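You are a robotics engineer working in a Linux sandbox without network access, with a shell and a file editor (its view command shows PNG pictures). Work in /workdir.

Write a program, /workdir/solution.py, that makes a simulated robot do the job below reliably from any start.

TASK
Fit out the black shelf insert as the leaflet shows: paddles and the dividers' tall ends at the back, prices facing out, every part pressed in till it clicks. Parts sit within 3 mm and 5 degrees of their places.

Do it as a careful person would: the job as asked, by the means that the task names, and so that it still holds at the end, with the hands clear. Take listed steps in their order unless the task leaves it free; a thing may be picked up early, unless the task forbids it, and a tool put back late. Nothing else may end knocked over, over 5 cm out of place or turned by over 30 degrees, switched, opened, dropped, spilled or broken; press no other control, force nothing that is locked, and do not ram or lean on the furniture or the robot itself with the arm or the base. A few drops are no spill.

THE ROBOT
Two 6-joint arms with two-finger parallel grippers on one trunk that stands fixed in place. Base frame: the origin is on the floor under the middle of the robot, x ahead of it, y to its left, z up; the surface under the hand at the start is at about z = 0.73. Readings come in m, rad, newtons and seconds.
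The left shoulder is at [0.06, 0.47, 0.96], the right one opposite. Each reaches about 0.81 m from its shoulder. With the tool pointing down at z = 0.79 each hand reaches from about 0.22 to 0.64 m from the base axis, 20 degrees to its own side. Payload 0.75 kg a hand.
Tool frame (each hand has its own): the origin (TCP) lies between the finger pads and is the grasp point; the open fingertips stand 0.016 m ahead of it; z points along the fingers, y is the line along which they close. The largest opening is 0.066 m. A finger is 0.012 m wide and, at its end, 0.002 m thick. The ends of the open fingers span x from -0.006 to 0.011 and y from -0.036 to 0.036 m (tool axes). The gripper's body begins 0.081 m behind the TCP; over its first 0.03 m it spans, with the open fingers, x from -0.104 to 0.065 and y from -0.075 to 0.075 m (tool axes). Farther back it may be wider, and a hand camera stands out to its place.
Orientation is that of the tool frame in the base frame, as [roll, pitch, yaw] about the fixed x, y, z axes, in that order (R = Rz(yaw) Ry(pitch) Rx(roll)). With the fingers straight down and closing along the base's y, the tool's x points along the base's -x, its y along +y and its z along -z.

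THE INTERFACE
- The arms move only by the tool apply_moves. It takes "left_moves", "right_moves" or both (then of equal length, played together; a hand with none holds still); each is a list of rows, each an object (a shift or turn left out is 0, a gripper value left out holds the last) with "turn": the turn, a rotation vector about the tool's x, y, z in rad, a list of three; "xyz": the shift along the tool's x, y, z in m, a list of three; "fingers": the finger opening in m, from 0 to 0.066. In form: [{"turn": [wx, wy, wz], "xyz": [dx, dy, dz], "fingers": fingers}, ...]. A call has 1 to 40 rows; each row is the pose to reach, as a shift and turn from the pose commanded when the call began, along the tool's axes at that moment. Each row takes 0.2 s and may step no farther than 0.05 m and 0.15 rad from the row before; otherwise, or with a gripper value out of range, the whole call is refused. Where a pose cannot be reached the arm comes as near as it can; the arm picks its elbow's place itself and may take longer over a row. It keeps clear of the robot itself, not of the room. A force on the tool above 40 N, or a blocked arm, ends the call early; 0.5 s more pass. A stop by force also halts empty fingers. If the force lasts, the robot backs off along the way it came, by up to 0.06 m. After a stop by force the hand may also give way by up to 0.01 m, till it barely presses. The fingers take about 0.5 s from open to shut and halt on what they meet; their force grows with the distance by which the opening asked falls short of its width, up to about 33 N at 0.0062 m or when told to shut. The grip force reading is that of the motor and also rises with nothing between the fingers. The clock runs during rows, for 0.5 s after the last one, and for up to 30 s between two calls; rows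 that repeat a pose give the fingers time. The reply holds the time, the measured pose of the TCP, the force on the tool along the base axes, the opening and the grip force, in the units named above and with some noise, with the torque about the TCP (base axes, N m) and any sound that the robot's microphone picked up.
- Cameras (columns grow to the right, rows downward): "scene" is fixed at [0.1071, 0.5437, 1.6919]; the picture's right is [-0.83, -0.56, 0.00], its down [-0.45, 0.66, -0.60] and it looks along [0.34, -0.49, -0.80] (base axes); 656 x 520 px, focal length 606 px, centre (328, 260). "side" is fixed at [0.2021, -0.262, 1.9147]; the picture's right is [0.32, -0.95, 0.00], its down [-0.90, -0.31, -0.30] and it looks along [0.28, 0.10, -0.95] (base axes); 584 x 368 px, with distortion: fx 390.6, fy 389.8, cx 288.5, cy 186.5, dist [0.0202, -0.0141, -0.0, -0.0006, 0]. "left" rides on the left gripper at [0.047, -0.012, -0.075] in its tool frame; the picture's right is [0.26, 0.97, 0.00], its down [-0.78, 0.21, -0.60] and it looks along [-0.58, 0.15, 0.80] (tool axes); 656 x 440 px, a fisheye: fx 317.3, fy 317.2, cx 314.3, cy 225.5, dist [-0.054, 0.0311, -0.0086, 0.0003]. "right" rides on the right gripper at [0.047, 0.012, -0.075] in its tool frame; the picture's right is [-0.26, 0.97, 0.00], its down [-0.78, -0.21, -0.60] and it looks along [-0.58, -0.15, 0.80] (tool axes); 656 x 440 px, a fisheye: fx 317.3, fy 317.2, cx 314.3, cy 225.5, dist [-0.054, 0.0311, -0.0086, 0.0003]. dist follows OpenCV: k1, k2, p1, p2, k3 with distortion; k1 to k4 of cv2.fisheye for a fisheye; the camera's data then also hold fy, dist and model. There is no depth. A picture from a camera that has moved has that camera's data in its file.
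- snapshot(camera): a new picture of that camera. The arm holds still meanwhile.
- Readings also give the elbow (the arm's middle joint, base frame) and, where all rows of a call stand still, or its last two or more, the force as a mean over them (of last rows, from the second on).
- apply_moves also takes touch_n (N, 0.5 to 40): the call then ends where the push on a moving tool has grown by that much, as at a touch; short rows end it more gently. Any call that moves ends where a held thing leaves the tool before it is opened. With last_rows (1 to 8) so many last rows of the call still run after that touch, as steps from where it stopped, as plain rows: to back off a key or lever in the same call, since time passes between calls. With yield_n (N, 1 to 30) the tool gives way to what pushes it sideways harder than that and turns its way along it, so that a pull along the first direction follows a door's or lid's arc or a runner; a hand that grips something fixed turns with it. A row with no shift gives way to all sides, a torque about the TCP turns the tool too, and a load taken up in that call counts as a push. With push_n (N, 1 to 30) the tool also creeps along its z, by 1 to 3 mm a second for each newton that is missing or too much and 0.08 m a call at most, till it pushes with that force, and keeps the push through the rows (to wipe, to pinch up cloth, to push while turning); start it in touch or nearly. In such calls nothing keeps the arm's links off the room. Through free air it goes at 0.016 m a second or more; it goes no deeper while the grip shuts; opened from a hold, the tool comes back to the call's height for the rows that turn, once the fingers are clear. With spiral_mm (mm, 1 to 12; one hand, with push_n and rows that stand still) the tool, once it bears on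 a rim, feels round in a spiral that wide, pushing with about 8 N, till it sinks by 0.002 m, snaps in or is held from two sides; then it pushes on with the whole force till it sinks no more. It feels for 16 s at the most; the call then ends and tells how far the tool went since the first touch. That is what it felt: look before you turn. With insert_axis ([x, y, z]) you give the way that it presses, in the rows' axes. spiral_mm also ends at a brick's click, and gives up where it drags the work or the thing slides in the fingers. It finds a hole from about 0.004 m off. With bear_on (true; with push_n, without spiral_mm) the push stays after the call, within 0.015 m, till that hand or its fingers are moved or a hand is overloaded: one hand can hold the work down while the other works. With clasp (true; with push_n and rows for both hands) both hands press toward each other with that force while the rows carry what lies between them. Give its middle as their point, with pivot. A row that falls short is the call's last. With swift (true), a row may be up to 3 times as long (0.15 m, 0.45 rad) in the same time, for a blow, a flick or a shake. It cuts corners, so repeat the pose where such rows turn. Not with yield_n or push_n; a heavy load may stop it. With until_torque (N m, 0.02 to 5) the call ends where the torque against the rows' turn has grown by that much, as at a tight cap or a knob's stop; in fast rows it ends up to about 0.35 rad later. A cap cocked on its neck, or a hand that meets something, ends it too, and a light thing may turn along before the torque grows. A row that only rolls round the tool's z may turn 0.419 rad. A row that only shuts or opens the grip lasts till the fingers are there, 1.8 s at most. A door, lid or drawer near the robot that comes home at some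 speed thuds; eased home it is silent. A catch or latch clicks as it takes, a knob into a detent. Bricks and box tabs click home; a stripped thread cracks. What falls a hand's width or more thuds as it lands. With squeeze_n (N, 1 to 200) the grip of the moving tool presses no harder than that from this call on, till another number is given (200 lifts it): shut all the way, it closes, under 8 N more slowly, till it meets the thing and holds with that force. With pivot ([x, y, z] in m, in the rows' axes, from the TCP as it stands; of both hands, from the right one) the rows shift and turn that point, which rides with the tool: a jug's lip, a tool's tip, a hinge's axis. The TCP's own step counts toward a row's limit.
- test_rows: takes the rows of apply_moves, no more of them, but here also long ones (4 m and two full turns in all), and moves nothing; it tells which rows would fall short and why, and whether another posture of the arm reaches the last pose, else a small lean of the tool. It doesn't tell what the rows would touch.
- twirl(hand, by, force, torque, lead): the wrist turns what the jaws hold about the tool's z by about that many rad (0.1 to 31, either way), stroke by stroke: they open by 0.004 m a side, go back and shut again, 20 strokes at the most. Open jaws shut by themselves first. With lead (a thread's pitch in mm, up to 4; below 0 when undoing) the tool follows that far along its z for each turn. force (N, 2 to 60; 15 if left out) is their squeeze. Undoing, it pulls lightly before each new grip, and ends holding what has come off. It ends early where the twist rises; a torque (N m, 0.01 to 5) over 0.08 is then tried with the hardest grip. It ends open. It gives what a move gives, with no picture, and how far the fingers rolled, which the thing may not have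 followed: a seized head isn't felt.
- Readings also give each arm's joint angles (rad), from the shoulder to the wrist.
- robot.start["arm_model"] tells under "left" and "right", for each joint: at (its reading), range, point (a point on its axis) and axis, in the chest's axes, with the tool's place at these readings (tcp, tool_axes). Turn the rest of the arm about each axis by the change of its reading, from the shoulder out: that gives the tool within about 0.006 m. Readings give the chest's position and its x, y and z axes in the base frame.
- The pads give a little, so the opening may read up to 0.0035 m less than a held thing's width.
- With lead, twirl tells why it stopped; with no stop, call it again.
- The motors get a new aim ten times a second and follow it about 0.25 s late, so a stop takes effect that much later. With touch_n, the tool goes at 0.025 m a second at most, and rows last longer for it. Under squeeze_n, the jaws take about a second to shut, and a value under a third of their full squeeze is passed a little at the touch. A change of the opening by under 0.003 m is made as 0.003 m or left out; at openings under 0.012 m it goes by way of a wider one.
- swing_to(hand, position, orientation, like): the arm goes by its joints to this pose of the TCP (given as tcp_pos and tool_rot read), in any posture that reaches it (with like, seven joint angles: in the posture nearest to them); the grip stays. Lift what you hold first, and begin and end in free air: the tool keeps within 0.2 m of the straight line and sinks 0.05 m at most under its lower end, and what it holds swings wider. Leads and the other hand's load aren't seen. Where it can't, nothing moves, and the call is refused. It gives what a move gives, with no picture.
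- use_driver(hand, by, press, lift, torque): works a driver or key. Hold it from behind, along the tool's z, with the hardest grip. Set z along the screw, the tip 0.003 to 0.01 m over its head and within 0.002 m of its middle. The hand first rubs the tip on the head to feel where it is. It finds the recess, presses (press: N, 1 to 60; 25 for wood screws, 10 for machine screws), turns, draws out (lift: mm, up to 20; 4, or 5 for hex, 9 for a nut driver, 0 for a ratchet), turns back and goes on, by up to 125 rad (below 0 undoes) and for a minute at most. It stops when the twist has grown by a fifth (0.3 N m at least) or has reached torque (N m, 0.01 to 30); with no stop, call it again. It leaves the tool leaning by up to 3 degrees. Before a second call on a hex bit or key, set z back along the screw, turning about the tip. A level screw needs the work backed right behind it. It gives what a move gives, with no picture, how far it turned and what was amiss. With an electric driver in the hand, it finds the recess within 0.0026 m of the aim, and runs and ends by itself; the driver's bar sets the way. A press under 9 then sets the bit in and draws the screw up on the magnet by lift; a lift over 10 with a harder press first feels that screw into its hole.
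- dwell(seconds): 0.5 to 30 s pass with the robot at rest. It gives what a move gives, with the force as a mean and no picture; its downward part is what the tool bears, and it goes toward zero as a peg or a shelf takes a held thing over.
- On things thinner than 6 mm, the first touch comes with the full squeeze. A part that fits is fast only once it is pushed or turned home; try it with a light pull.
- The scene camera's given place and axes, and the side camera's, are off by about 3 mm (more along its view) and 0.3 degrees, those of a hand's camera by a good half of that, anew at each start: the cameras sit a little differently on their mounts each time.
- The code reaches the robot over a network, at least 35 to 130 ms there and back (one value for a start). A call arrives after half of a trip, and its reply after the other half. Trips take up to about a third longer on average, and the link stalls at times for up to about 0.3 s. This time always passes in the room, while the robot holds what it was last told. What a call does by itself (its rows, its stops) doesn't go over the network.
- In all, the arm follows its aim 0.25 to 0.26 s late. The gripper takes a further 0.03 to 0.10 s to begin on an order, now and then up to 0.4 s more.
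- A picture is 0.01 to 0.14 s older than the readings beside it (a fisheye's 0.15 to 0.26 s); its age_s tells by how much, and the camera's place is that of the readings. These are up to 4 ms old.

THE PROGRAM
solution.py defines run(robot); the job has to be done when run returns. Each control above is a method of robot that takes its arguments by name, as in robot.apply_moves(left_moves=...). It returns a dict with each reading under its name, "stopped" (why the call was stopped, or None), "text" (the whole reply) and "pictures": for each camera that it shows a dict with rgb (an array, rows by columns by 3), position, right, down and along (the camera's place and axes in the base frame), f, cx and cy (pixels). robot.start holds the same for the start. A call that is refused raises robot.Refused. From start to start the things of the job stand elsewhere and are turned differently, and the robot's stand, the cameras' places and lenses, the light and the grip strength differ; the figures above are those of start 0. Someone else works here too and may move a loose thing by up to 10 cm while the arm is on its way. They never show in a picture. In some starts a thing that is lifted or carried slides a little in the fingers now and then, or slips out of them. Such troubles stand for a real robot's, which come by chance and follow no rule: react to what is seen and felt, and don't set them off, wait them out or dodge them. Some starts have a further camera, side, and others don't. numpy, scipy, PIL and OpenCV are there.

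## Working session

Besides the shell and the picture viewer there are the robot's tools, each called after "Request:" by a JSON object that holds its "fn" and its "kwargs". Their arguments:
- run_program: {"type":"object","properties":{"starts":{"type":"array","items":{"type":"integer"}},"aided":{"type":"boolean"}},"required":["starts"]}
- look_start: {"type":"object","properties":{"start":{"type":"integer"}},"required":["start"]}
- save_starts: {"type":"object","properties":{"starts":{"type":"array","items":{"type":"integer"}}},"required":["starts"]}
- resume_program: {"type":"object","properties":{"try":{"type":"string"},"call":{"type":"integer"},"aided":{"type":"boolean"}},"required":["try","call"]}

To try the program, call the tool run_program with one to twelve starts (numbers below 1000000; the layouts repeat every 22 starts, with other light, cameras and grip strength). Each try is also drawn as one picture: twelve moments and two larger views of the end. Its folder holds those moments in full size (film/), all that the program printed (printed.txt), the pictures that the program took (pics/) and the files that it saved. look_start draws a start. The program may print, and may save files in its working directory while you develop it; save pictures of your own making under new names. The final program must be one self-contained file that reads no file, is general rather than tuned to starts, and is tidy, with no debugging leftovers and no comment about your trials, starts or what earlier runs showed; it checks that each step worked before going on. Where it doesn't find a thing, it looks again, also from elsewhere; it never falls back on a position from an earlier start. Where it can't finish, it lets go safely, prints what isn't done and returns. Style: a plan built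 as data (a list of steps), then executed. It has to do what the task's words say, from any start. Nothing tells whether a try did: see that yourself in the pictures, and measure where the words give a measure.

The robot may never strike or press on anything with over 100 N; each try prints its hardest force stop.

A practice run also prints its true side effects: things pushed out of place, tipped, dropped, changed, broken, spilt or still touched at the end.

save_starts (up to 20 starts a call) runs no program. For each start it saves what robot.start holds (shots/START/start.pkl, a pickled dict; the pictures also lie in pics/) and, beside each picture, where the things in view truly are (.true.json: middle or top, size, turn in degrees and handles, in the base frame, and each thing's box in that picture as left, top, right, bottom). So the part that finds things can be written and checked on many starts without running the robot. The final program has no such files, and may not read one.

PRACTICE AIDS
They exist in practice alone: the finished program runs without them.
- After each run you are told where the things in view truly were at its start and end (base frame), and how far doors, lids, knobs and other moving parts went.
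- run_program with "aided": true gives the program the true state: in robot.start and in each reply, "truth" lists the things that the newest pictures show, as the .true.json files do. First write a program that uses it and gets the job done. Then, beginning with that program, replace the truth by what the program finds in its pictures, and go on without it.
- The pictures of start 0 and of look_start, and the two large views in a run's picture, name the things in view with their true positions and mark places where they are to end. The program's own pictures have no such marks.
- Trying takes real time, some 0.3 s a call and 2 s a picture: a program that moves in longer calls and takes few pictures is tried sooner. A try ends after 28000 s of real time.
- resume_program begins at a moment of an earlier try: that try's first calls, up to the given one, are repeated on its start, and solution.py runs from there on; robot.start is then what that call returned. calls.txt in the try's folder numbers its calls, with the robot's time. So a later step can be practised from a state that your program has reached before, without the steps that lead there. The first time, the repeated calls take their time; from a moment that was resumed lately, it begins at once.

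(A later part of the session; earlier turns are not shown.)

```bash
cd /workdir/dev/src; cat f_room.py g_plan.py
```

```text
# ---------------------------------------------------------------- finding room to move and to look

DOWN = np.diag([-1.0, 1.0, -1.0])
WORK_SPACE = np.array([[-1.0, -0.6], [0.92, 0.68]])
STAND = Shape([box((-300, 200), (-620, 620), (0, 840))]
              + [box((-30, 150), (y - 90, y + 90), (800, 1020)) for y in (-470, 470)], step=500)
TRAVEL_MARGIN = 0.012
APPROACH = 0.04
TABLE_EDGES = np.array([[-0.35, -0.59], [0.3, 0.6]])  # as seen from the insert
PARTS = ('track', 'divider', 'stop', 'tag')


class Room:
    """All that is known to stand around, and the ways through it."""

    def __init__(self, arms):
        self.arms, self.things = arms, []
        self.insert = None
        self.random = np.random.default_rng(0)

    @property
    def table(self):
        return self.insert.frame[Z, 3] - INSERT_HEIGHT * MM

    def all_of(self, kind):
        return [thing for thing in self.things if thing.kind == kind]

    def holder(self, part):
        return next((arm for arm in self.arms if arm.held and arm.held.part is part), None)

    def other(self, arm):
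        return self.arms[arm is self.arms[0]]

    def around(self, arm, but=(), with_other=True):
        """What the arm has to keep clear of."""
        things = [thing for thing in self.things if thing not in but and not (arm.held and thing is arm.held.part)]
        return things + (self.other(arm).bodies() if with_other else [])

    def gaps(self, points, things, limit=0.05):
        """How far points are from the table, the walls and these things."""
        gaps = np.minimum(points[..., Z] - self.table,
                          np.minimum(points[..., :2] - WORK_SPACE[0], WORK_SPACE[1] - points[..., :2]).min(-1))
        flat = points.reshape(-1, 3)
        low, high = flat.min(0) - limit, flat.max(0) + limit
        for thing in things:
            corners = moved(thing.frame, thing.shape.corners)
            if (corners.min(0) < high).all() and (corners.max(0) > low).all():
                gaps = np.minimum(gaps, thing.distance(points, limit))
        return np.minimum(gaps, limit)

    def clearance(self, arm, qs, things, gap=None, load=None, limit=0.05):
        """For each posture, the room left around the arm and the points that it carries."""
        qs = np.atleast_2d(qs)
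        skin, count = arm.skin(qs, gap), len(HAND_MARGINS)
        hand = skin[:, :count]
        room = (self.gaps(hand, things + [Thing('stand', np.eye(4), STAND)], limit) - HAND_MARGINS).min(1)
        room = np.minimum(room, self.gaps(skin[:, count:], things, limit + 0.012).min(1) - 0.012)
        palm = moved(inverse(arm.base @ links(qs)[1]), hand[:, -len(PALM_SKIN):])
        room = np.where(LINKS[1].distance(palm, 0.01).min(1) < 0.004, -1, room)
        if load is not None:
            load = moved(arm.tool(qs), load)
            over_table = load[..., X].mean(1) - self.insert.frame[X, 3] - TABLE_EDGES[0, X] - 0.04
            room = np.minimum(room, np.minimum(self.gaps(load, things, limit).min(1), over_table))
        return room

    def home(self, arm):
        return arm.solve(pose(DOWN, [0.3, 0.44 * arm.side, 1.0]))

    def route(self, arm, goal, gap=None):
        """A free path of postures to the goal with a speed for each leg, or None."""
        things, load = self.around(arm), arm.load()
        gap = arm.gap if gap is None else gap

        def room(qs):
            return self.clearance(arm, qs, things, gap, load)

        ends = np.array([arm.q, goal])
        nodes = [ends, [self.home(arm)], ends - [0, 0.12, 0, 0, 0, 0], ends - [0, 0.3, 0, 0, 0, 0],
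                 ends - [0, 0.35, -0.3, 0, 0, 0], arm.solve(arm.tool(ends) @ shift(-0.06 * UP))]
        nodes += [arm.solve(shift(height * UP) @ arm.tool(ends)) for height in (0.03, 0.06, 0.1)]
        shares = self.random.random((40, 1))
        nodes.append(ends[0] * shares + ends[1] * (1 - shares) + [0, -0.25, 0.15, 0, 0, 0]
                     + self.random.normal(size=(40, 6)) * [0.25, 0.2, 0.3, 0.4, 0.3, 0.6])
        nodes = np.vstack(nodes)
        nodes = nodes[(joint_room(nodes) > 0) | (np.arange(len(nodes)) < 2)]
        need = np.minimum(room(nodes) - 0.002, TRAVEL_MARGIN)
        keep = (need == TRAVEL_MARGIN) | (np.arange(len(nodes)) < 2)
        nodes, need = nodes[keep], need[keep]
        steps = length((nodes[:, None] - nodes) * [0.6, 0.6, 0.4, 0.15, 0.2, 0.1]) + 0.03
        costs = steps + 3 * bool(arm.held) * np.maximum(arm.tool(nodes)[:, Z, 3] - self.table - 0.12, 0)
        legs = {}
        while True:
            total, before = dijkstra(costs, indices=0, return_predecessors=True)
            if np.isinf(total[1]):
                return None
            order = [1]
            while order[0]:
                order.insert(0, before[order[0]])
            for a, b in zip(order, order[1:]):
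                if (a, b) not in legs:
                    qs = np.linspace(nodes[a], nodes[b], int(steps[a, b] / 0.012) + 2)
                    left = room(qs)
                    if left.min() < min(need[a], need[b]):
                        costs[a, b] = costs[b, a] = np.inf
                        break
                    legs[a, b] = qs[1:], np.clip(4.5 * np.minimum(left[1:], left[:-1]), 0.04, 0.2)
            else:
                return tuple(np.concatenate(part) for part in zip(*(legs[leg] for leg in zip(order, order[1:]))))

    def vantages(self, arm, points, distance, lens, earlier, hiding, wander):
        """Postures from which the hand's camera shows the points well and adds most to earlier views, best first."""
        count = 6000
        targets = points[self.random.integers(len(points), size=count)]
        if length(points - points.mean(0)).max() < 0.1:
            targets = points.mean(0)
        looks = (rot(Z, self.random.uniform(-np.pi, np.pi, count)) @ rot(Y, np.arccos(self.random.uniform(-1, -0.55, count)))
                 @ rot(Z, self.random.uniform(-np.pi, np.pi, count)))
        eyes = targets - looks[..., Z] * distance * self.random.uniform(0.8, 1.3, (count, 1))
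        cameras = pose(looks @ rot(X, -self.random.uniform(0, 0.45, count)), eyes)
        qs = arm.solve(cameras @ inverse(arm.camera))
        usable = np.nonzero((joint_room(qs) > 0.05) & (qs[:, 2] > 0.75))[0][:500]
        qs, cameras, eyes = qs[usable], cameras[usable], eyes[usable]
        local = moved(inverse(cameras), points)
        worth = (sample(lens.sight, lens.lens(local), cv2.INTER_NEAREST) > 1) * np.minimum(distance / length(local), 1.1) ** 1.5
        for view in earlier:
            rays = points - view.frame[:3, 3]
            novelty = 0.2 + 0.55 * np.minimum(length(unit(points - eyes[:, None]) - unit(rays)), 1)
            worth *= np.where(view.shows(points) & (length(rays) < 1.7 * distance), novelty, 1)
        bonus = np.exp(wander * np.abs(qs - arm.q).sum(1))
        things, found = self.around(arm), []
        raised = [Thing('arm', shift(APPROACH * UP) @ body.frame, body.shape) for body in self.other(arm).bodies()]
        for i in np.argsort(-worth.sum(1) * bonus):
            if self.clearance(arm, qs[i], things + raised, OPEN)[0] > 0.02:
                seen = unhidden(eyes[i], points, [thing for thing in things if thing not in hiding])
                found.append(((worth[i] * seen).sum() * bonus[i], i))
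                if len(found) == 14:
                    break
        return [qs[i] for merit, i in sorted(found, reverse=True) if merit > 0]
# ---------------------------------------------------------------- planning grips and regrips

# A pinch closes along an axis of the part. The pads start at one of its points and are drawn back along
# `out` until the fingers clear the part, and also the table if the part lies on the side given as `rest`.
Pinch = namedtuple('Pinch', 'axis width cost out rest points')
PINCHES = {
    'track': [Pinch(Y, 40, 0.3, (0, 0, 1), 0, [(x, 0, 5) for x in (-55, -40, -25, -10, 10)]),
              Pinch(Y, 38, 0.3, (0, 0, 1), None, [(44.5, 0, 46)]),
              Pinch(Z, 6, 0.0, (-1, 0, 0), None, [(-64, 0, 3)])]
    + [pinch for side in (1, -1) for pinch in (
        Pinch(X, 5, 0.0, (0, side, 1), None, [(44.5, 12 * side, 51)]),
        Pinch(Z, 6, 0.0, (0, side, 0), None, [(x, 10 * side, 3) for x in (-55, -20, 15)]))],
    'divider': [Pinch(Y, 4, 0.0, (-0.5, 0, 1), None, [(-56, 0, 28), (-41, 0, 38), (-24, 0, 47)]),
                Pinch(Y, 4, 0.0, (0, 0, 1), None, [(0, 0, 47), (30, 0, 47)]),
                Pinch(Y, 4, 0.0, (1, 0, 1), None, [(62, 0, 47)])]
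    + [Pinch(Z, 4, 0.2, (0, side, 0), None, [(x, 6 * side, 2) for x in (-50, -20, 10, 45)]) for side in (1, -1)],
    'stop': [Pinch(X, 3, 0.0, (0, 0, 1), None, [(0, y, 41) for y in (-17, 0, 17)]),
             Pinch(Y, 58, 0.4, (0, 0, 1), None, [(0, 0, 43)])]
    + [pinch for side in (1, -1) for pinch in (
        Pinch(Y, 58, 0.4, (-side, 0, 0), 1.5 - side / 2, [(0, 0, 18), (0, 0, 24)]),
        Pinch(Z, 8, 0.3, (side, 0, 0), None, [(5 * side, y, 4) for y in (-8, 8)]))],
    'tag': [Pinch(X, 7, 0.0, (0, 0, 1), None, [(0, y, 29) for y in (-17, 0, 17)]),
            Pinch(Y, 58, 0.4, (0, 0, 1), None, [(0, 0, 29)])]
    + [pinch for side in (1, -1) for pinch in (
        Pinch(Y, 58, 0.4, (-side, 0, 0), 1.5 - side / 2, [(0, 0, 22)]),
        Pinch(Z, 38, 0.4, (-side, 0, 0), 1.5 - side / 2, [(0, y, 19) for y in (-17, 17)]))],
}
PAD_DOTS = np.array([(x, 0, z) for x in np.arange(-2.8, 10) for z in np.arange(2.5, 16)]) * MM
TIP_ROOM = 1.2 * MM
NARROW_SPREAD = 0.006
PUT_COST, PASS_COST = 2.0, 3.0

Grip = namedtuple('Grip', 'hand width cost')  # hand is the tool's pose in the part's frame
Move = namedtuple('Move', 'action arm frame grip')  # take, put, pass or fit, with the part at this frame


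def opening(width, spread=0.016):
    return min(width + spread, OPEN)


@functools.lru_cache(None)
def grips(kind):
    shape, found = SHAPES[kind], []
    for pinch in PINCHES[kind]:
        out, width = unit(np.array(pinch.out, float)), pinch.width * MM
        skin = np.vstack([hand_skin(width + 2.2 * TIP_ROOM), hand_skin(opening(width))])
        for point, lean, side in itertools.product(pinch.points, np.arange(-60, 61, 7.5) * DEG, (1, -1)):
            y, z = side * np.eye(3)[pinch.axis], -rot(pinch.axis, lean) @ out
            hand = pose(np.c_[np.cross(y, z), y, z], np.array(point) * MM) @ shift(-PAD)
            for _ in range(12):
                points = moved(hand, skin)
                room = shape.distance(points, 0.003).min()
                if pinch.rest is not None:
                    room = min(room, moved(RESTS[kind][int(pinch.rest)], points)[:, Z].min())
                if room > 0.97 * TIP_ROOM:
                    break
                hand = shift((TIP_ROOM - room) * out) @ hand
            area = min((shape.distance(moved(hand, PAD_DOTS + [0, face * width / 2, 0]), 0.001) < 1e-4).sum() for face in (1, -1))
            if room > 0.97 * TIP_ROOM and area >= 14:
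                lever = length(moved(hand, PAD) - shape.middle)
                found.append(Grip(hand, width, pinch.cost + (8 + 200 * lever) / area))
    return found


def backed_off(tool, distance, in_air=False):
    """The tool drawn away from a grip along its pads: backward in the air, else upward."""
    across = tool[..., :3, Y]
    return shift(distance * (-tool[..., :3, Z] if in_air else unit(UP - across * across[..., Z:]))) @ tool


def strain(room):
    """A cost that grows as a joint comes near its end."""
    return np.where(room > 0, 1.5 * np.exp(-np.abs(room) / 0.07), np.inf)


def tightness(room):
    """A cost that grows as the room around the hand shrinks."""
    return np.where(room > 0, 0.7 * np.exp(-np.abs(room) / 0.003) + 0.3 * np.exp(-np.abs(room) / 0.015), np.inf)


class Planner:
    """Finds the cheapest chain of grips from where a part is to its seat, by way of the table or from hand to hand."""

    def __init__(self, room):
        self.room = room

    @functools.lru_cache(None)
    def stations(self, kind):
        """Poses of a part on the table and poses in the air between the hands."""
        front = self.room.insert.frame[X, 3] + SHAPES['insert'].low[X]
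        spots = [pose(rot(Z, yaw * DEG), [front + x, y, self.room.table]) @ rest for rest in RESTS[kind][:3]
                 for x in (-0.11, -0.06, 0, 0.07) for y in np.arange(-0.42, 0.43, 0.06) for yaw in range(0, 360, 15)]
        middles = self.room.random.uniform([front - 0.1, -0.05, 0.11], [front - 0.06, 0.05, 0.16], (2000, 3))
        meetings = pose(Rotation.random(len(middles), 0).as_matrix(), middles + self.room.table * UP)
        return np.array(spots), meetings @ shift(-SHAPES[kind].middle)

    def rough_costs(self, arm, grip, frames, in_air):
        """What the joints' ranges and the table alone make of this grip with the part at these frames."""
        tools, costs = frames @ grip.hand, np.full(len(frames), np.inf)
        lowest = (tools[:, Z, :3] @ hand_shape(round(opening(grip.width) / MM)).corners.T + tools[:, Z, 3:]).min(1)
        fit = lowest > self.room.table + (0.05 if in_air else 0.0007)
        fit &= tools[:, Z, Z] < 0.3 if in_air else np.abs(tools[:, Z, Y]) < 0.35
        ends = tools[fit], backed_off(tools[fit], APPROACH, in_air)
        costs[fit] = strain(np.minimum(*(joint_room(arm.solve(end)) for end in ends)))
        return costs

    def cost(self, arm, grip, part, frame, in_air=False, extra=(), spread=0.016, reserve=0.0, slack=0.0):
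        """The cost of coming to this grip, or of leaving it, with the part at this frame."""
        frame = shift(slack * UP) @ frame
        cost = self.rough_costs(arm, grip, frame[None], in_air)[0]
        if np.isinf(cost):
            return cost
        qs = arm.solve(np.array([backed_off(frame @ grip.hand, share * APPROACH, in_air) for share in (0, 0.3, 0.6, 1)]))
        if joint_room(qs[0]) < reserve:
            return np.inf
        things = [thing for thing in self.room.things if thing is not part] + list(extra)
        room = self.room.clearance(arm, qs, things, opening(grip.width, spread), limit=0.03).min()
        own = Thing(part.kind, frame).distance(moved(arm.tool(qs), hand_skin(opening(grip.width))), 0.002).min()
        return cost + tightness(room + slack if own > 0.5 * TIP_ROOM else 0)

    @functools.lru_cache(None)
    def tables(self, kind):
        """For every arm and grip: the rough costs at the stations, and the cost of meeting every other grip."""
        holds = list(itertools.product(self.room.arms, grips(kind)))
        meetings = np.array([self.meeting_costs(grip, kind) for grip in grips(kind)])
        apart_only = np.full(meetings.shape, np.inf)
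        return (*(np.array([self.rough_costs(arm, grip, frames, in_air) for arm, grip in holds], np.float32)
                  for frames, in_air in zip(self.stations(kind), (False, True))),
                np.block([[apart_only, meetings], [meetings, apart_only]]))

    @functools.lru_cache(None)
    def open_hands(self, kind):
        return np.array([moved(grip.hand, hand_skin(opening(grip.width))[::7]) for grip in grips(kind)])

    def meeting_costs(self, grip, kind):
        hand = Thing('arm', grip.hand, hand_shape(round(opening(grip.width) / MM)))
        return 3 * tightness(hand.distance(self.open_hands(kind), 0.04).min(1) - 0.01)

    def grounded(self, part):
        """The part's frame, set right on the table if it was measured a little above or below it."""
        height = moved(part.frame, part.shape.corners)[:, Z].min() - self.room.table
        return shift(-height * (height < 0.005) * UP) @ part.frame

    def crowding(self, part, spots):
        """The cost of setting the part down at these spots, by how near other things are."""
        points = moved(spots, part.shape.points[::len(part.shape.points) // 25]) * [1, 1, 0] + (self.room.table + 0.006) * UP
        things = [thing for thing in self.room.things if thing is not part]
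        room = np.min([thing.distance(points, 0.08).min(1) for thing in things], 0)
        return np.where(room > 0.02, np.exp(-np.abs(room - 0.02) / 0.02), np.inf) + 0.5 * np.abs(spots[:, Y, 3] - part.middle[Y])

    def plan(self, part, seats):
        """The cost and the moves that bring the part to one of these frames; no moves if there is no way."""
        holds = list(itertools.product(self.room.arms, grips(part.kind)))
        holder = self.room.holder(part)
        if holder:
            holds.append((holder, holder.held.grip))
            first = np.r_[np.full(len(holds) - 1, np.inf), 0]
        else:
            frame = self.grounded(part)
            first = np.array([self.cost(arm, grip, part, frame) + grip.cost for arm, grip in holds])
        last = np.array([[self.cost(arm, grip, part, seat, spread=NARROW_SPREAD, reserve=0.05) for seat in seats] for arm, grip in holds])
        if np.isinf(first.min() + last.min()):
            return np.inf, []
        if (first + last.min(1)).min() < first.min() + last.min() + PUT_COST:
            chain, moves = [np.argmin(first + last.min(1))], []
            cost = (first + last.min(1)).min()
        else:
            cost, chain, moves = self.regrips(part, holds, first, last.min(1))
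            if not chain:
                return np.inf, []
        take = [] if holder else [Move('take', holds[chain[0]][0], part.frame, holds[chain[0]][1])]
        return cost, take + moves + [Move('fit', holds[chain[-1]][0], seats[last[chain[-1]].argmin()], holds[chain[-1]][1])]

    def regrips(self, part, holds, first, last):
        """Searches the chains of holds by their rough costs, and checks the best one's links until one stands."""
        spots, meetings = self.stations(part.kind)
        on_table, in_air, pairs = self.tables(part.kind)
        if len(holds) > len(pairs):
            arm, grip = holds[-1]
            on_table = np.vstack([on_table, self.rough_costs(arm, grip, spots, False)])
            in_air = np.vstack([in_air, self.rough_costs(arm, grip, meetings, True)])
            pairs = np.pad(pairs, (0, 1), constant_values=np.inf)
            pairs[-1, :-1] = np.where([other is arm for other, _ in holds[:-1]], np.inf, np.tile(self.meeting_costs(grip, part.kind), 2))
        on_table = on_table + self.crowding(part, spots) / 2
        with np.errstate(divide='ignore'):
            puts, passes = (-np.log(np.exp(-20.0 * costs) @ np.exp(-20.0 * costs).T) / 20
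                            for costs in (on_table.astype(float), in_air.astype(float)))
        links = np.stack([puts + PUT_COST, passes + PASS_COST + pairs], -1) + np.array([grip.cost for _, grip in holds])[:, None]
        checked = {}
        for _ in range(150):
            cheapest, totals, befores = links.min(2), [first], []
            for _ in range(3):
                sums = totals[-1][:, None] + cheapest
                befores.append(sums.argmin(0))
                totals.append(sums.min(0))
            totals = np.array(totals) + last
            if np.isinf(totals.min()):
                break
            depth, end = np.unravel_index(totals.argmin(), totals.shape)
            chain = [end]
            for before in befores[:depth][::-1]:
                chain.insert(0, before[chain[0]])
            keys = [(a, b, links[a, b].argmin()) for a, b in zip(chain, chain[1:])]
            extra = 0
            for a, b, airborne in set(keys) - set(checked):
                frames, costs = (meetings, in_air) if airborne else (spots, on_table)
                rise, checked[a, b, airborne] = self.check_link(part, holds[a], holds[b], frames, costs[a] + costs[b], airborne)
                links[a, b, airborne] += rise
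                extra += rise
            if extra < 0.7:
                return totals.min() + extra, chain, [move for key in keys for move in checked[key]]
        return np.inf, [], []

    def check_link(self, part, giver, taker, frames, rough, in_air):
        """How much dearer than thought the best station is for this change of grip, and its moves."""
        best, frame = np.inf, None
        for i in np.argsort(rough)[:10]:
            if rough[i] < best - 0.2:
                cost = rough[i]
                for (arm, grip), (other, other_grip) in ((giver, taker), (taker, giver)):
                    if np.isfinite(cost):
                        bodies = other.bodies(other.solve(frames[i] @ other_grip.hand))[:2] if in_air else []
                        cost += self.cost(arm, grip, part, frames[i], in_air, bodies) - self.rough_costs(arm, grip, frames[i:i + 1], in_air)[0]
                if cost < best:
                    best, frame = cost, frames[i]
        moves = [Move('hold_out' if in_air else 'put', giver[0], frame, giver[1]),
                 Move('take_over' if in_air else 'take', taker[0], frame, taker[1])]
        return max(best - rough.min() - 1.0, 0), moves
```

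```bash
cd /workdir/dev/src; cat h_eyes.py i_hands.py
```

```text
# ---------------------------------------------------------------- looking around

TABLE_GUESS = 0.73
STOCK = {'rack': 1, 'tag': 3, 'track': 3, 'divider': 4, 'stop': 3}


class Eyes:
    """Moves the hands about and takes pictures; calibrates the arms and finds the things."""

    def __init__(self, robot):
        self.robot = robot
        self.arms = [Arm(robot, name) for name in ('left', 'right')]
        self.room = Room(self.arms)
        self.fixed_cameras = [name for name in ('scene', 'side') if name in robot.start['pictures']]
        self.lenses = {}

    def snap(self, arm, doubt=CAMERA_DOUBT):
        picture = self.robot.snapshot(camera=arm.name)['pictures'][arm.name]
        if arm.camera is None:
            arm.camera = arm.given_camera = inverse(arm.read_tool) @ picture_frame(picture)
        arm.reading = posture(inverse(arm.shoulder) @ picture_frame(picture) @ inverse(arm.given_camera))
        return View(picture, arm.tool() @ arm.camera, doubt, self.arms, arm)

    def snap_fixed(self):
        pictures = [self.robot.snapshot(camera=name)['pictures'][name] for name in self.fixed_cameras]
        return [View(picture, picture_frame(picture), FIXED_CAMERA_DOUBT, self.arms) for picture in pictures]

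    def travel(self, arm, goal, fingers=None):
        way = self.room.route(arm, goal, max(fingers or 0, arm.gap))
        if way is not None:
            arm.go(*way, fingers)
        return way is not None

    def park(self, arm):
        if length(arm.q - self.room.home(arm)) > 0.1 and not self.travel(arm, self.room.home(arm)):
            raise Setback(f'the {arm.name} arm has no way back')

    def visit(self, arm, points, distance, earlier=(), wander=-0.06):
        """Brings the arm's camera to where it shows these points; tells whether there was such a place."""
        hiding = [thing for thing in self.room.things if thing.kind == 'unseen' or thing.distance(points).min() < MM]
        places = self.room.vantages(arm, points, distance, self.lenses[arm], earlier, hiding, wander)
        return any(self.travel(arm, q, OPEN) for q in places[:4])

    def find_insert(self):
        """Finds the insert roughly, as a dark rectangle on a light ground."""
        for arm in self.arms:
            arm.swing(self.room.home(arm))
        for arm in self.arms:
            arm.go([arm.q], FAST, OPEN)
            self.lenses[arm] = self.snap(arm, UNCALIBRATED_DOUBT)
        size = SHAPES['insert'].high - SHAPES['insert'].low
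        cell, height = 0.004, TABLE_GUESS + INSERT_HEIGHT * MM
        ground = np.stack(np.meshgrid(np.arange(0.25, 0.9, cell), np.arange(-0.55, 0.55, cell), height, indexing='ij'), -1)[:, :, 0]
        patch = np.stack(np.meshgrid(*[np.arange(-50, 51) * cell] * 2, 0, indexing='ij'), -1)[:, :, 0]
        for look in (self.snap_fixed, self.sweep_hands):
            total, weight = 0, 0
            for view in look():
                shown = view.shows(ground.reshape(-1, 3)).reshape(ground.shape[:2])
                light = sample(view.image, view.project(ground)).max(2)
                if shown.sum() > 100:
                    dark = np.clip(6 * (0.75 - light / np.percentile(light[shown], 80)), -1, 1)
                    total, weight = total + dark * shown, weight + shown
            dark, best = np.float32(total / np.maximum(weight, 1)), (1.0, None)
            for yaw in np.arange(-44, 45, 2) * DEG:
                beyond = (np.abs(patch @ rot(Z, yaw)) - size / 2)[..., :2].max(2)
                inner, rim = beyond < 0, (beyond > 0) & (beyond < 0.035)
                scores = cv2.filter2D(dark, -1, inner / inner.sum() - rim / rim.sum(), borderType=cv2.BORDER_CONSTANT)
                middle = ground[np.unravel_index(scores.argmax(), scores.shape)]
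                if scores.max() > best[0]:
                    best = scores.max(), pose(rot(Z, yaw), middle) @ shift(-SHAPES['insert'].middle * [1, 1, 0])
            if best[1] is not None:
                self.room.insert = Thing('insert', best[1])
                self.room.things = [self.room.insert]
                print(best)
                return
        raise Setback('the insert is not to be seen')

    def sweep_hands(self):
        """Pictures of the table from high up, for as long as nothing on it is known."""
        views = []
        for arm in self.arms:
            for y, yaw in ((0.3, 0.0), (0.15, 0.6), (0.15, -0.6)):
                arm.slide(pose(rot(Z, yaw) @ DOWN, [0.36, y * arm.side, 1.05]), 0.15)
                views.append(self.snap(arm, UNCALIBRATED_DOUBT))
            arm.go([self.room.home(arm)], 0.15)
        return views

    def unseen_things(self, centre=None, radius=1.0):
        """Stand-ins for loose parts that may lie around there, and for the leaflet until it has been found."""
        room = self.room
        layer = Shape([box((-radius / MM, radius / MM), (-radius / MM, radius / MM), (0, 62))], step=500)
        unseen = [Thing('unseen', shift(np.r_[(room.insert.middle if centre is None else centre)[:2], room.table]), layer)]
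        if not room.all_of('leaflet'):
            behind = Shape([prism(Y, (-380, 380), [(70, 0), (400, 0), (400, 290), (215, 290)])], step=500)
            unseen.append(Thing('unseen', room.insert.frame, behind))
        return unseen

    def calibrate(self):
        """Finds each arm's joint offsets, and its camera's and shoulder's true place, from views of the insert."""
        room, insert = self.room, self.room.insert
        room.things = [insert] + self.unseen_things()
        points = moved(insert.frame, insert.shape.points[::25])
        shots = []
        for arm in self.arms:
            for _ in range(14):
                own = [view for owner, _, view, _ in shots if owner is arm]
                if len(own) == 8:
                    break
                if self.visit(arm, points, 0.19, own[-2:], wander=0.12):
                    view = self.snap(arm, UNCALIBRATED_DOUBT)
                    if match_insert(view, insert, 44 if len(own) < 3 else 20):
                        shots.append((arm, arm.reading, view, inverse(insert.frame) @ view.frame))
                        self.fit_arms(shots)
            self.park(arm)
        misses = self.fit_arms(shots) if shots else []
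        shots = [shot for shot, miss in zip(shots, misses) if miss < 2.5]
        print(np.round(misses,1), [(a.offset*1e3).round() for a in self.arms], insert.frame[:3,3], to_twist(insert.frame)[2])
        if any(sum(shot[0] is arm for shot in shots) < 5 for arm in self.arms):
            raise Setback('the views of the insert do not agree')
        self.fit_arms(shots)
        room.things = [insert, Thing('brackets', insert.frame)]
        for _, _, view, camera in shots:
            view.frame = insert.frame @ camera
        return [view for _, _, view, _ in shots]

    def survey(self, arm, points, distance, most, views=()):
        """Pictures from this arm until nearly all the points are shown three times."""
        views = list(views)
        for _ in range(most):
            shown = sum((view.shows(points) & (length(points - view.frame[:3, 3]) < 1.7 * distance) for view in views),
                        np.zeros(len(points)))
            if (shown >= 3).mean() > 0.95 or not self.visit(arm, points, distance, views):
                break
            views.append(self.snap(arm))
        return views

    def look_over(self, centre, radius):
        """Pictures of the table around this point, from both hands and the fixed cameras."""
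        room, insert = self.room, self.room.insert
        step = min(0.03, radius / 6)
        ground = np.stack(np.meshgrid(np.arange(-0.3, 0.23, step), np.arange(-0.55, 0.56, step), 0), -1).reshape(-1, 3)
        wanted = (ground[:, X] < -0.11) | (np.abs(ground[:, Y]) > 0.12) if radius > 0.5 else ground[:, X] < 1
        ground = moved(insert.frame, ground[wanted])
        ground = ground[length((ground - centre)[:, :2]) < radius]
        things, views = room.things, []
        try:
            room.things = things + self.unseen_things(centre, radius)
            for arm in self.arms:
                own = ground[arm.side * (ground[:, Y] - insert.frame[Y, 3]) > -0.04]
                if len(own) > 0.2 * len(ground):
                    views += self.survey(arm, own, 0.24, 13 if radius > 0.5 else 6)
                    self.park(arm)
        finally:
            room.things = things
        views += self.snap_fixed()
        for view in views[-len(self.fixed_cameras):]:
            pin(view, insert, things)
        return views

    def take_stock(self, centre=None, radius=1.0, earlier=()):
        """Finds the loose things anew, around this point or on the whole table."""
        room = self.room
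        centre = room.insert.middle if centre is None else centre
        views = self.look_over(centre, radius)
        if not room.all_of('leaflet'):
            room.things += filter(None, [find_leaflet(views + list(earlier), room.insert, room.table)])
        doubted = [thing for thing in room.things if thing.kind in STOCK and not thing.seated
                   and length((thing.middle - centre)[:2]) < radius and not room.holder(thing)]
        room.things = [thing for thing in room.things if thing not in doubted or still_there(thing, views, room.things)]
        low, high = (np.clip(centre[:2] + way * (radius + 0.03), *(room.insert.frame[:2, 3] + TABLE_EDGES)) for way in (-1, 1))
        sweep = Sweep(views, low, high, room.table)
        for kind, count in STOCK.items():
            known = [thing for thing in room.things if thing.kind != 'brackets']
            for rack in room.all_of('rack') * (kind == 'tag'):
                room.things += [tag for tag in racked_tags(rack, views, known)
                                if tag.colour not in [other.colour for other in room.things]]
            if len(room.all_of(kind)) < count:
                known = [thing for thing in room.things if thing.kind != 'brackets']
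                room.things += detect(kind, count - len(room.all_of(kind)), sweep, views + list(earlier), known)
            for tag in room.all_of(kind) * (kind == 'tag'):
                if not tag.seated and not room.holder(tag) and length((tag.middle - centre)[:2]) < radius:
                    face_label(tag, views, room.things)
        trace('stock', room.things, views)
        return views

    def fit_arms(self, shots):
        """Makes the arms' models agree with the cameras' poses seen from the insert; returns each shot's miss."""
        insert, start = self.room.insert, self.room.insert.frame
        doubts = np.r_[np.tile([0.02] * 3 + [0.06] * 3 + [0.003] * 3 + [0.003] * 3 + [0.004] * 3 + [0.002] * 3, 2), [0.05] * 4]
        whiten = [np.linalg.cholesky(np.linalg.inv(np.linalg.inv(view.certainty) + np.diag((0.6 * CAMERA_DOUBT) ** 2))).T
                  for _, _, view, _ in shots]

        def apply(values):
            values = values * doubts
            for arm, own in zip(self.arms, values[:36].reshape(2, 18)):
                arm.offset = own[:6]
                arm.camera = arm.given_camera @ from_twist(own[6:12])
                arm.base = arm.shoulder @ from_twist(own[12:])
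            insert.frame = shift(values[36:39]) @ start @ pose(rot(Z, values[39]))
            cameras = np.array([arm.tool(reading + arm.offset) @ arm.camera for arm, reading, _, _ in shots])
            twists = to_twist(inverse(insert.frame @ np.array([shot[3] for shot in shots])) @ cameras)
            return (np.array(whiten) @ twists[..., None])[..., 0]

        fit = least_squares(lambda values: np.r_[apply(values).ravel(), values], np.zeros(40), loss='soft_l1', f_scale=2)
        return np.sqrt((apply(fit.x) ** 2).mean(1))


def match_insert(view, insert, reach):
    """Finds the view's pose from the insert, which may show this many pixels from where it is expected."""
    edges = view.edges(insert, most=300)
    if len(edges.points) < 100:
        return False
    image = cv2.GaussianBlur(view.image.mean(2), (0, 0), 1.5)
    slopes = np.dstack([cv2.Sobel(image, cv2.CV_32F, *order) / 8 * (view.sight > 1) for order in ((1, 0), (0, 1))])
    steps = np.arange(-reach, reach + 1, 2)
    shifts = np.stack(np.meshgrid(steps, steps), -1).reshape(-1, 1, 2)
    middle, best = edges.pixels.mean(0), (-np.inf, None)
    for turn, scale in itertools.product(np.linspace(-0.08, 0.08, 5) * reach / 44, (0.96, 1, 1.04)):
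        pixels = (edges.pixels - middle) @ rot(Z, turn)[:2, :2] * scale + middle + shifts
        rises = (sample(slopes, pixels, cv2.INTER_NEAREST) * edges.normals).sum(2) * np.sign(edges.contrast)
        scores = np.tanh(rises / 4).sum(1)
        if scores.max() > best[0]:
            best = scores.max(), pixels[scores.argmax()]
    local = moved(inverse(view.frame) @ insert.frame, edges.points)
    twist = least_squares(lambda t: np.r_[(view.lens(moved(from_twist(t), local)) - best[1]).ravel(), 100 * t[:3], 1000 * t[3:]],
                          np.zeros(6)).x
    view.frame = view.frame @ inverse(from_twist(twist))
    (view.frame, told), = align(Thing('insert', insert.frame), [view], [], insert.frame, [1e-6] * 6, reaches=(6, 6, 4, 3, 3, 2, 2))
    view.certainty = view.certainty + told
    share = agreement(insert, [view], [])[0]
    print('insert',round(share,2),end='; ')
    return share > 0.5
# ---------------------------------------------------------------- taking, setting down and handing over

HELD_DOUBT = [0.02, 0.06, 0.02, 0.003, 0.0012, 0.003]


def outline(thing):
    return moved(thing.frame, thing.shape.points[::len(thing.shape.points) // 50])


def fit_in_views(part, views, others, frame, doubt, changes):
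    """Fits the part from where it is thought to be and from the best of these changes; returns each view's agreement.

    The pose is given as the last view has it.
    """
    start, cameras, results = part.frame, [view.frame for view in views], []
    for far in (False, True):
        part.frame = start
        if far:
            search(part, views, others, changes, 1.5)
        fitted = align(part, views, others, frame, doubt, start)
        for view, (camera, _) in zip(views, fitted):
            view.frame = camera
        shares, counts = np.array([agreement(part, [view], others) for view in views]).T
        results.append((np.average(shares, weights=counts + 1) - 0.05 * far, cameras[-1] @ inverse(views[-1].frame) @ part.frame,
                        np.where(counts > 30, shares, np.nan)))
        for view, camera in zip(views, cameras):
            view.frame = camera
    _, part.frame, shares = max(results, key=lambda result: result[0])
    return shares


class Hands(Eyes):
    """The moves that a planner's chain is made of. Each checks its outcome and raises a Setback if it failed."""

    def __init__(self, robot):
        super().__init__(robot)
        self.planner = Planner(self.room)

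    def reach(self, arm, tool, fingers=None):
        goal = arm.solve(tool)
        if joint_room(goal) < -0.03 or not self.travel(arm, goal, fingers):
            raise Setback(f'the {arm.name} arm finds no way there')

    def refit(self, part, views):
        """Corrects a lying part's pose by these views."""
        before, frame = part.frame, level_at(part)
        shares = fit_in_views(part, views, self.room.things, frame, LYING_DOUBT,
                              changes_about(frame, yaw=(6 * DEG, DEG), x=(0.008, 0.001), y=(0.008, 0.001)))
        trace('refit', part, views, before, self.room.things, shares)
        if (shares < 0.42).any():
            part.frame = before
            raise Lost(part)

    def measure_held(self, arm, views):
        """Finds where the held part sits in the fingers."""
        held, tool = arm.held, arm.tool()
        before, frame = tool @ held.place, tool @ shift(PAD)
        held.part.frame = before
        shares = fit_in_views(held.part, views, self.room.things, frame, HELD_DOUBT,
                              changes_about(frame, pitch=(24 * DEG, 2 * DEG), x=(0.012, 0.0015), z=(0.012, 0.0015)))
        trace('held', held.part, views, before, self.room.things, shares)
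        place = inverse(tool) @ held.part.frame
        arm.held = held._replace(place=place)
        distance, angle = apart(held.grip.hand @ shift(PAD), inverse(place) @ shift(PAD))
        if distance > 0.005 or angle > 6 * DEG:
            arm.held = Held(held.part, held.grip._replace(hand=inverse(place)), place)
            raise Setback(f'the {held.part.kind} sits otherwise in the fingers than planned')

    def take(self, part, move):
        arm, grip = move.arm, move.grip
        self.park(self.room.other(arm))
        views = []
        if self.visit(arm, outline(part), 0.16):
            views.append(self.snap(arm, 1.5 * CAMERA_DOUBT))
            self.refit(part, views)
        self.reach(arm, backed_off(part.frame @ grip.hand, APPROACH), opening(grip.width))
        self.refit(part, views + [self.snap(arm)])
        if np.isinf(self.planner.cost(arm, grip, part, self.planner.grounded(part), slack=0.0015)):
            raise Setback(f'the {part.kind} lies otherwise than planned')
        self.close_on(arm, part, grip)
        arm.slide(backed_off(arm.tool(), APPROACH), 0.04)
        self.measure_held(arm, [self.snap(arm)])

    def close_on(self, arm, part, grip, in_air=False):
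        tool = part.frame @ grip.hand
        arm.slide(backed_off(tool, 0.018, in_air))
        arm.slide(tool, 0.03, free=False)
        miss = to_twist(inverse(tool) @ arm.tool())[3:]
        trace('close', arm, tool)
        if length(miss) > 0.005:
            raise Lost(part)
        arm.grip(0)
        trace('shut', arm, tool)
        if not max(grip.width - 0.004, 0.0008) < arm.gap < grip.width + 0.003:
            raise Lost(part)
        arm.held = Held(part, grip, shift(miss * [-1, 0, -1]) @ inverse(grip.hand))

    def let_go(self, arm, spread=0.016, in_air=False):
        held, arm.held = arm.held, None
        arm.grip(opening(held.grip.width, spread))
        arm.slide(backed_off(arm.tool(), APPROACH, in_air), 0.04)

    def put(self, part, move):
        arm = move.arm
        self.park(self.room.other(arm))
        self.reach(arm, shift(0.03 * UP) @ move.frame @ inverse(arm.held.place))
        self.measure_held(arm, [self.snap(arm)])
        tool = move.frame @ inverse(arm.held.place)
        arm.slide(shift(0.008 * UP) @ tool)
        arm.slide(shift(-0.004 * UP) @ tool, 0.02, free=False)
        arm.relax()
        trace('put', arm, tool)
        part.frame = shift((part.frame - move.frame)[:3, 3]) @ move.frame
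        self.let_go(arm)
        self.refit(part, [self.snap(arm)])

    def hold_out(self, part, move):
        self.park(self.room.other(move.arm))
        self.reach(move.arm, move.frame @ inverse(move.arm.held.place))

    def take_over(self, part, move):
        arm, grip, giver = move.arm, move.grip, self.room.other(move.arm)
        views = [self.snap(giver, 1.5 * CAMERA_DOUBT)]
        if self.visit(arm, outline(part), 0.16):
            views.append(self.snap(arm, 1.5 * CAMERA_DOUBT))
            self.measure_held(giver, views)
        self.reach(arm, backed_off(part.frame @ grip.hand, APPROACH, True), opening(grip.width))
        self.measure_held(giver, views + [self.snap(arm)])
        self.close_on(arm, part, grip, in_air=True)
        self.let_go(giver, in_air=True)
        views = [self.snap(giver, 1.5 * CAMERA_DOUBT), self.snap(arm)]
        self.park(giver)
        self.measure_held(arm, views)
```

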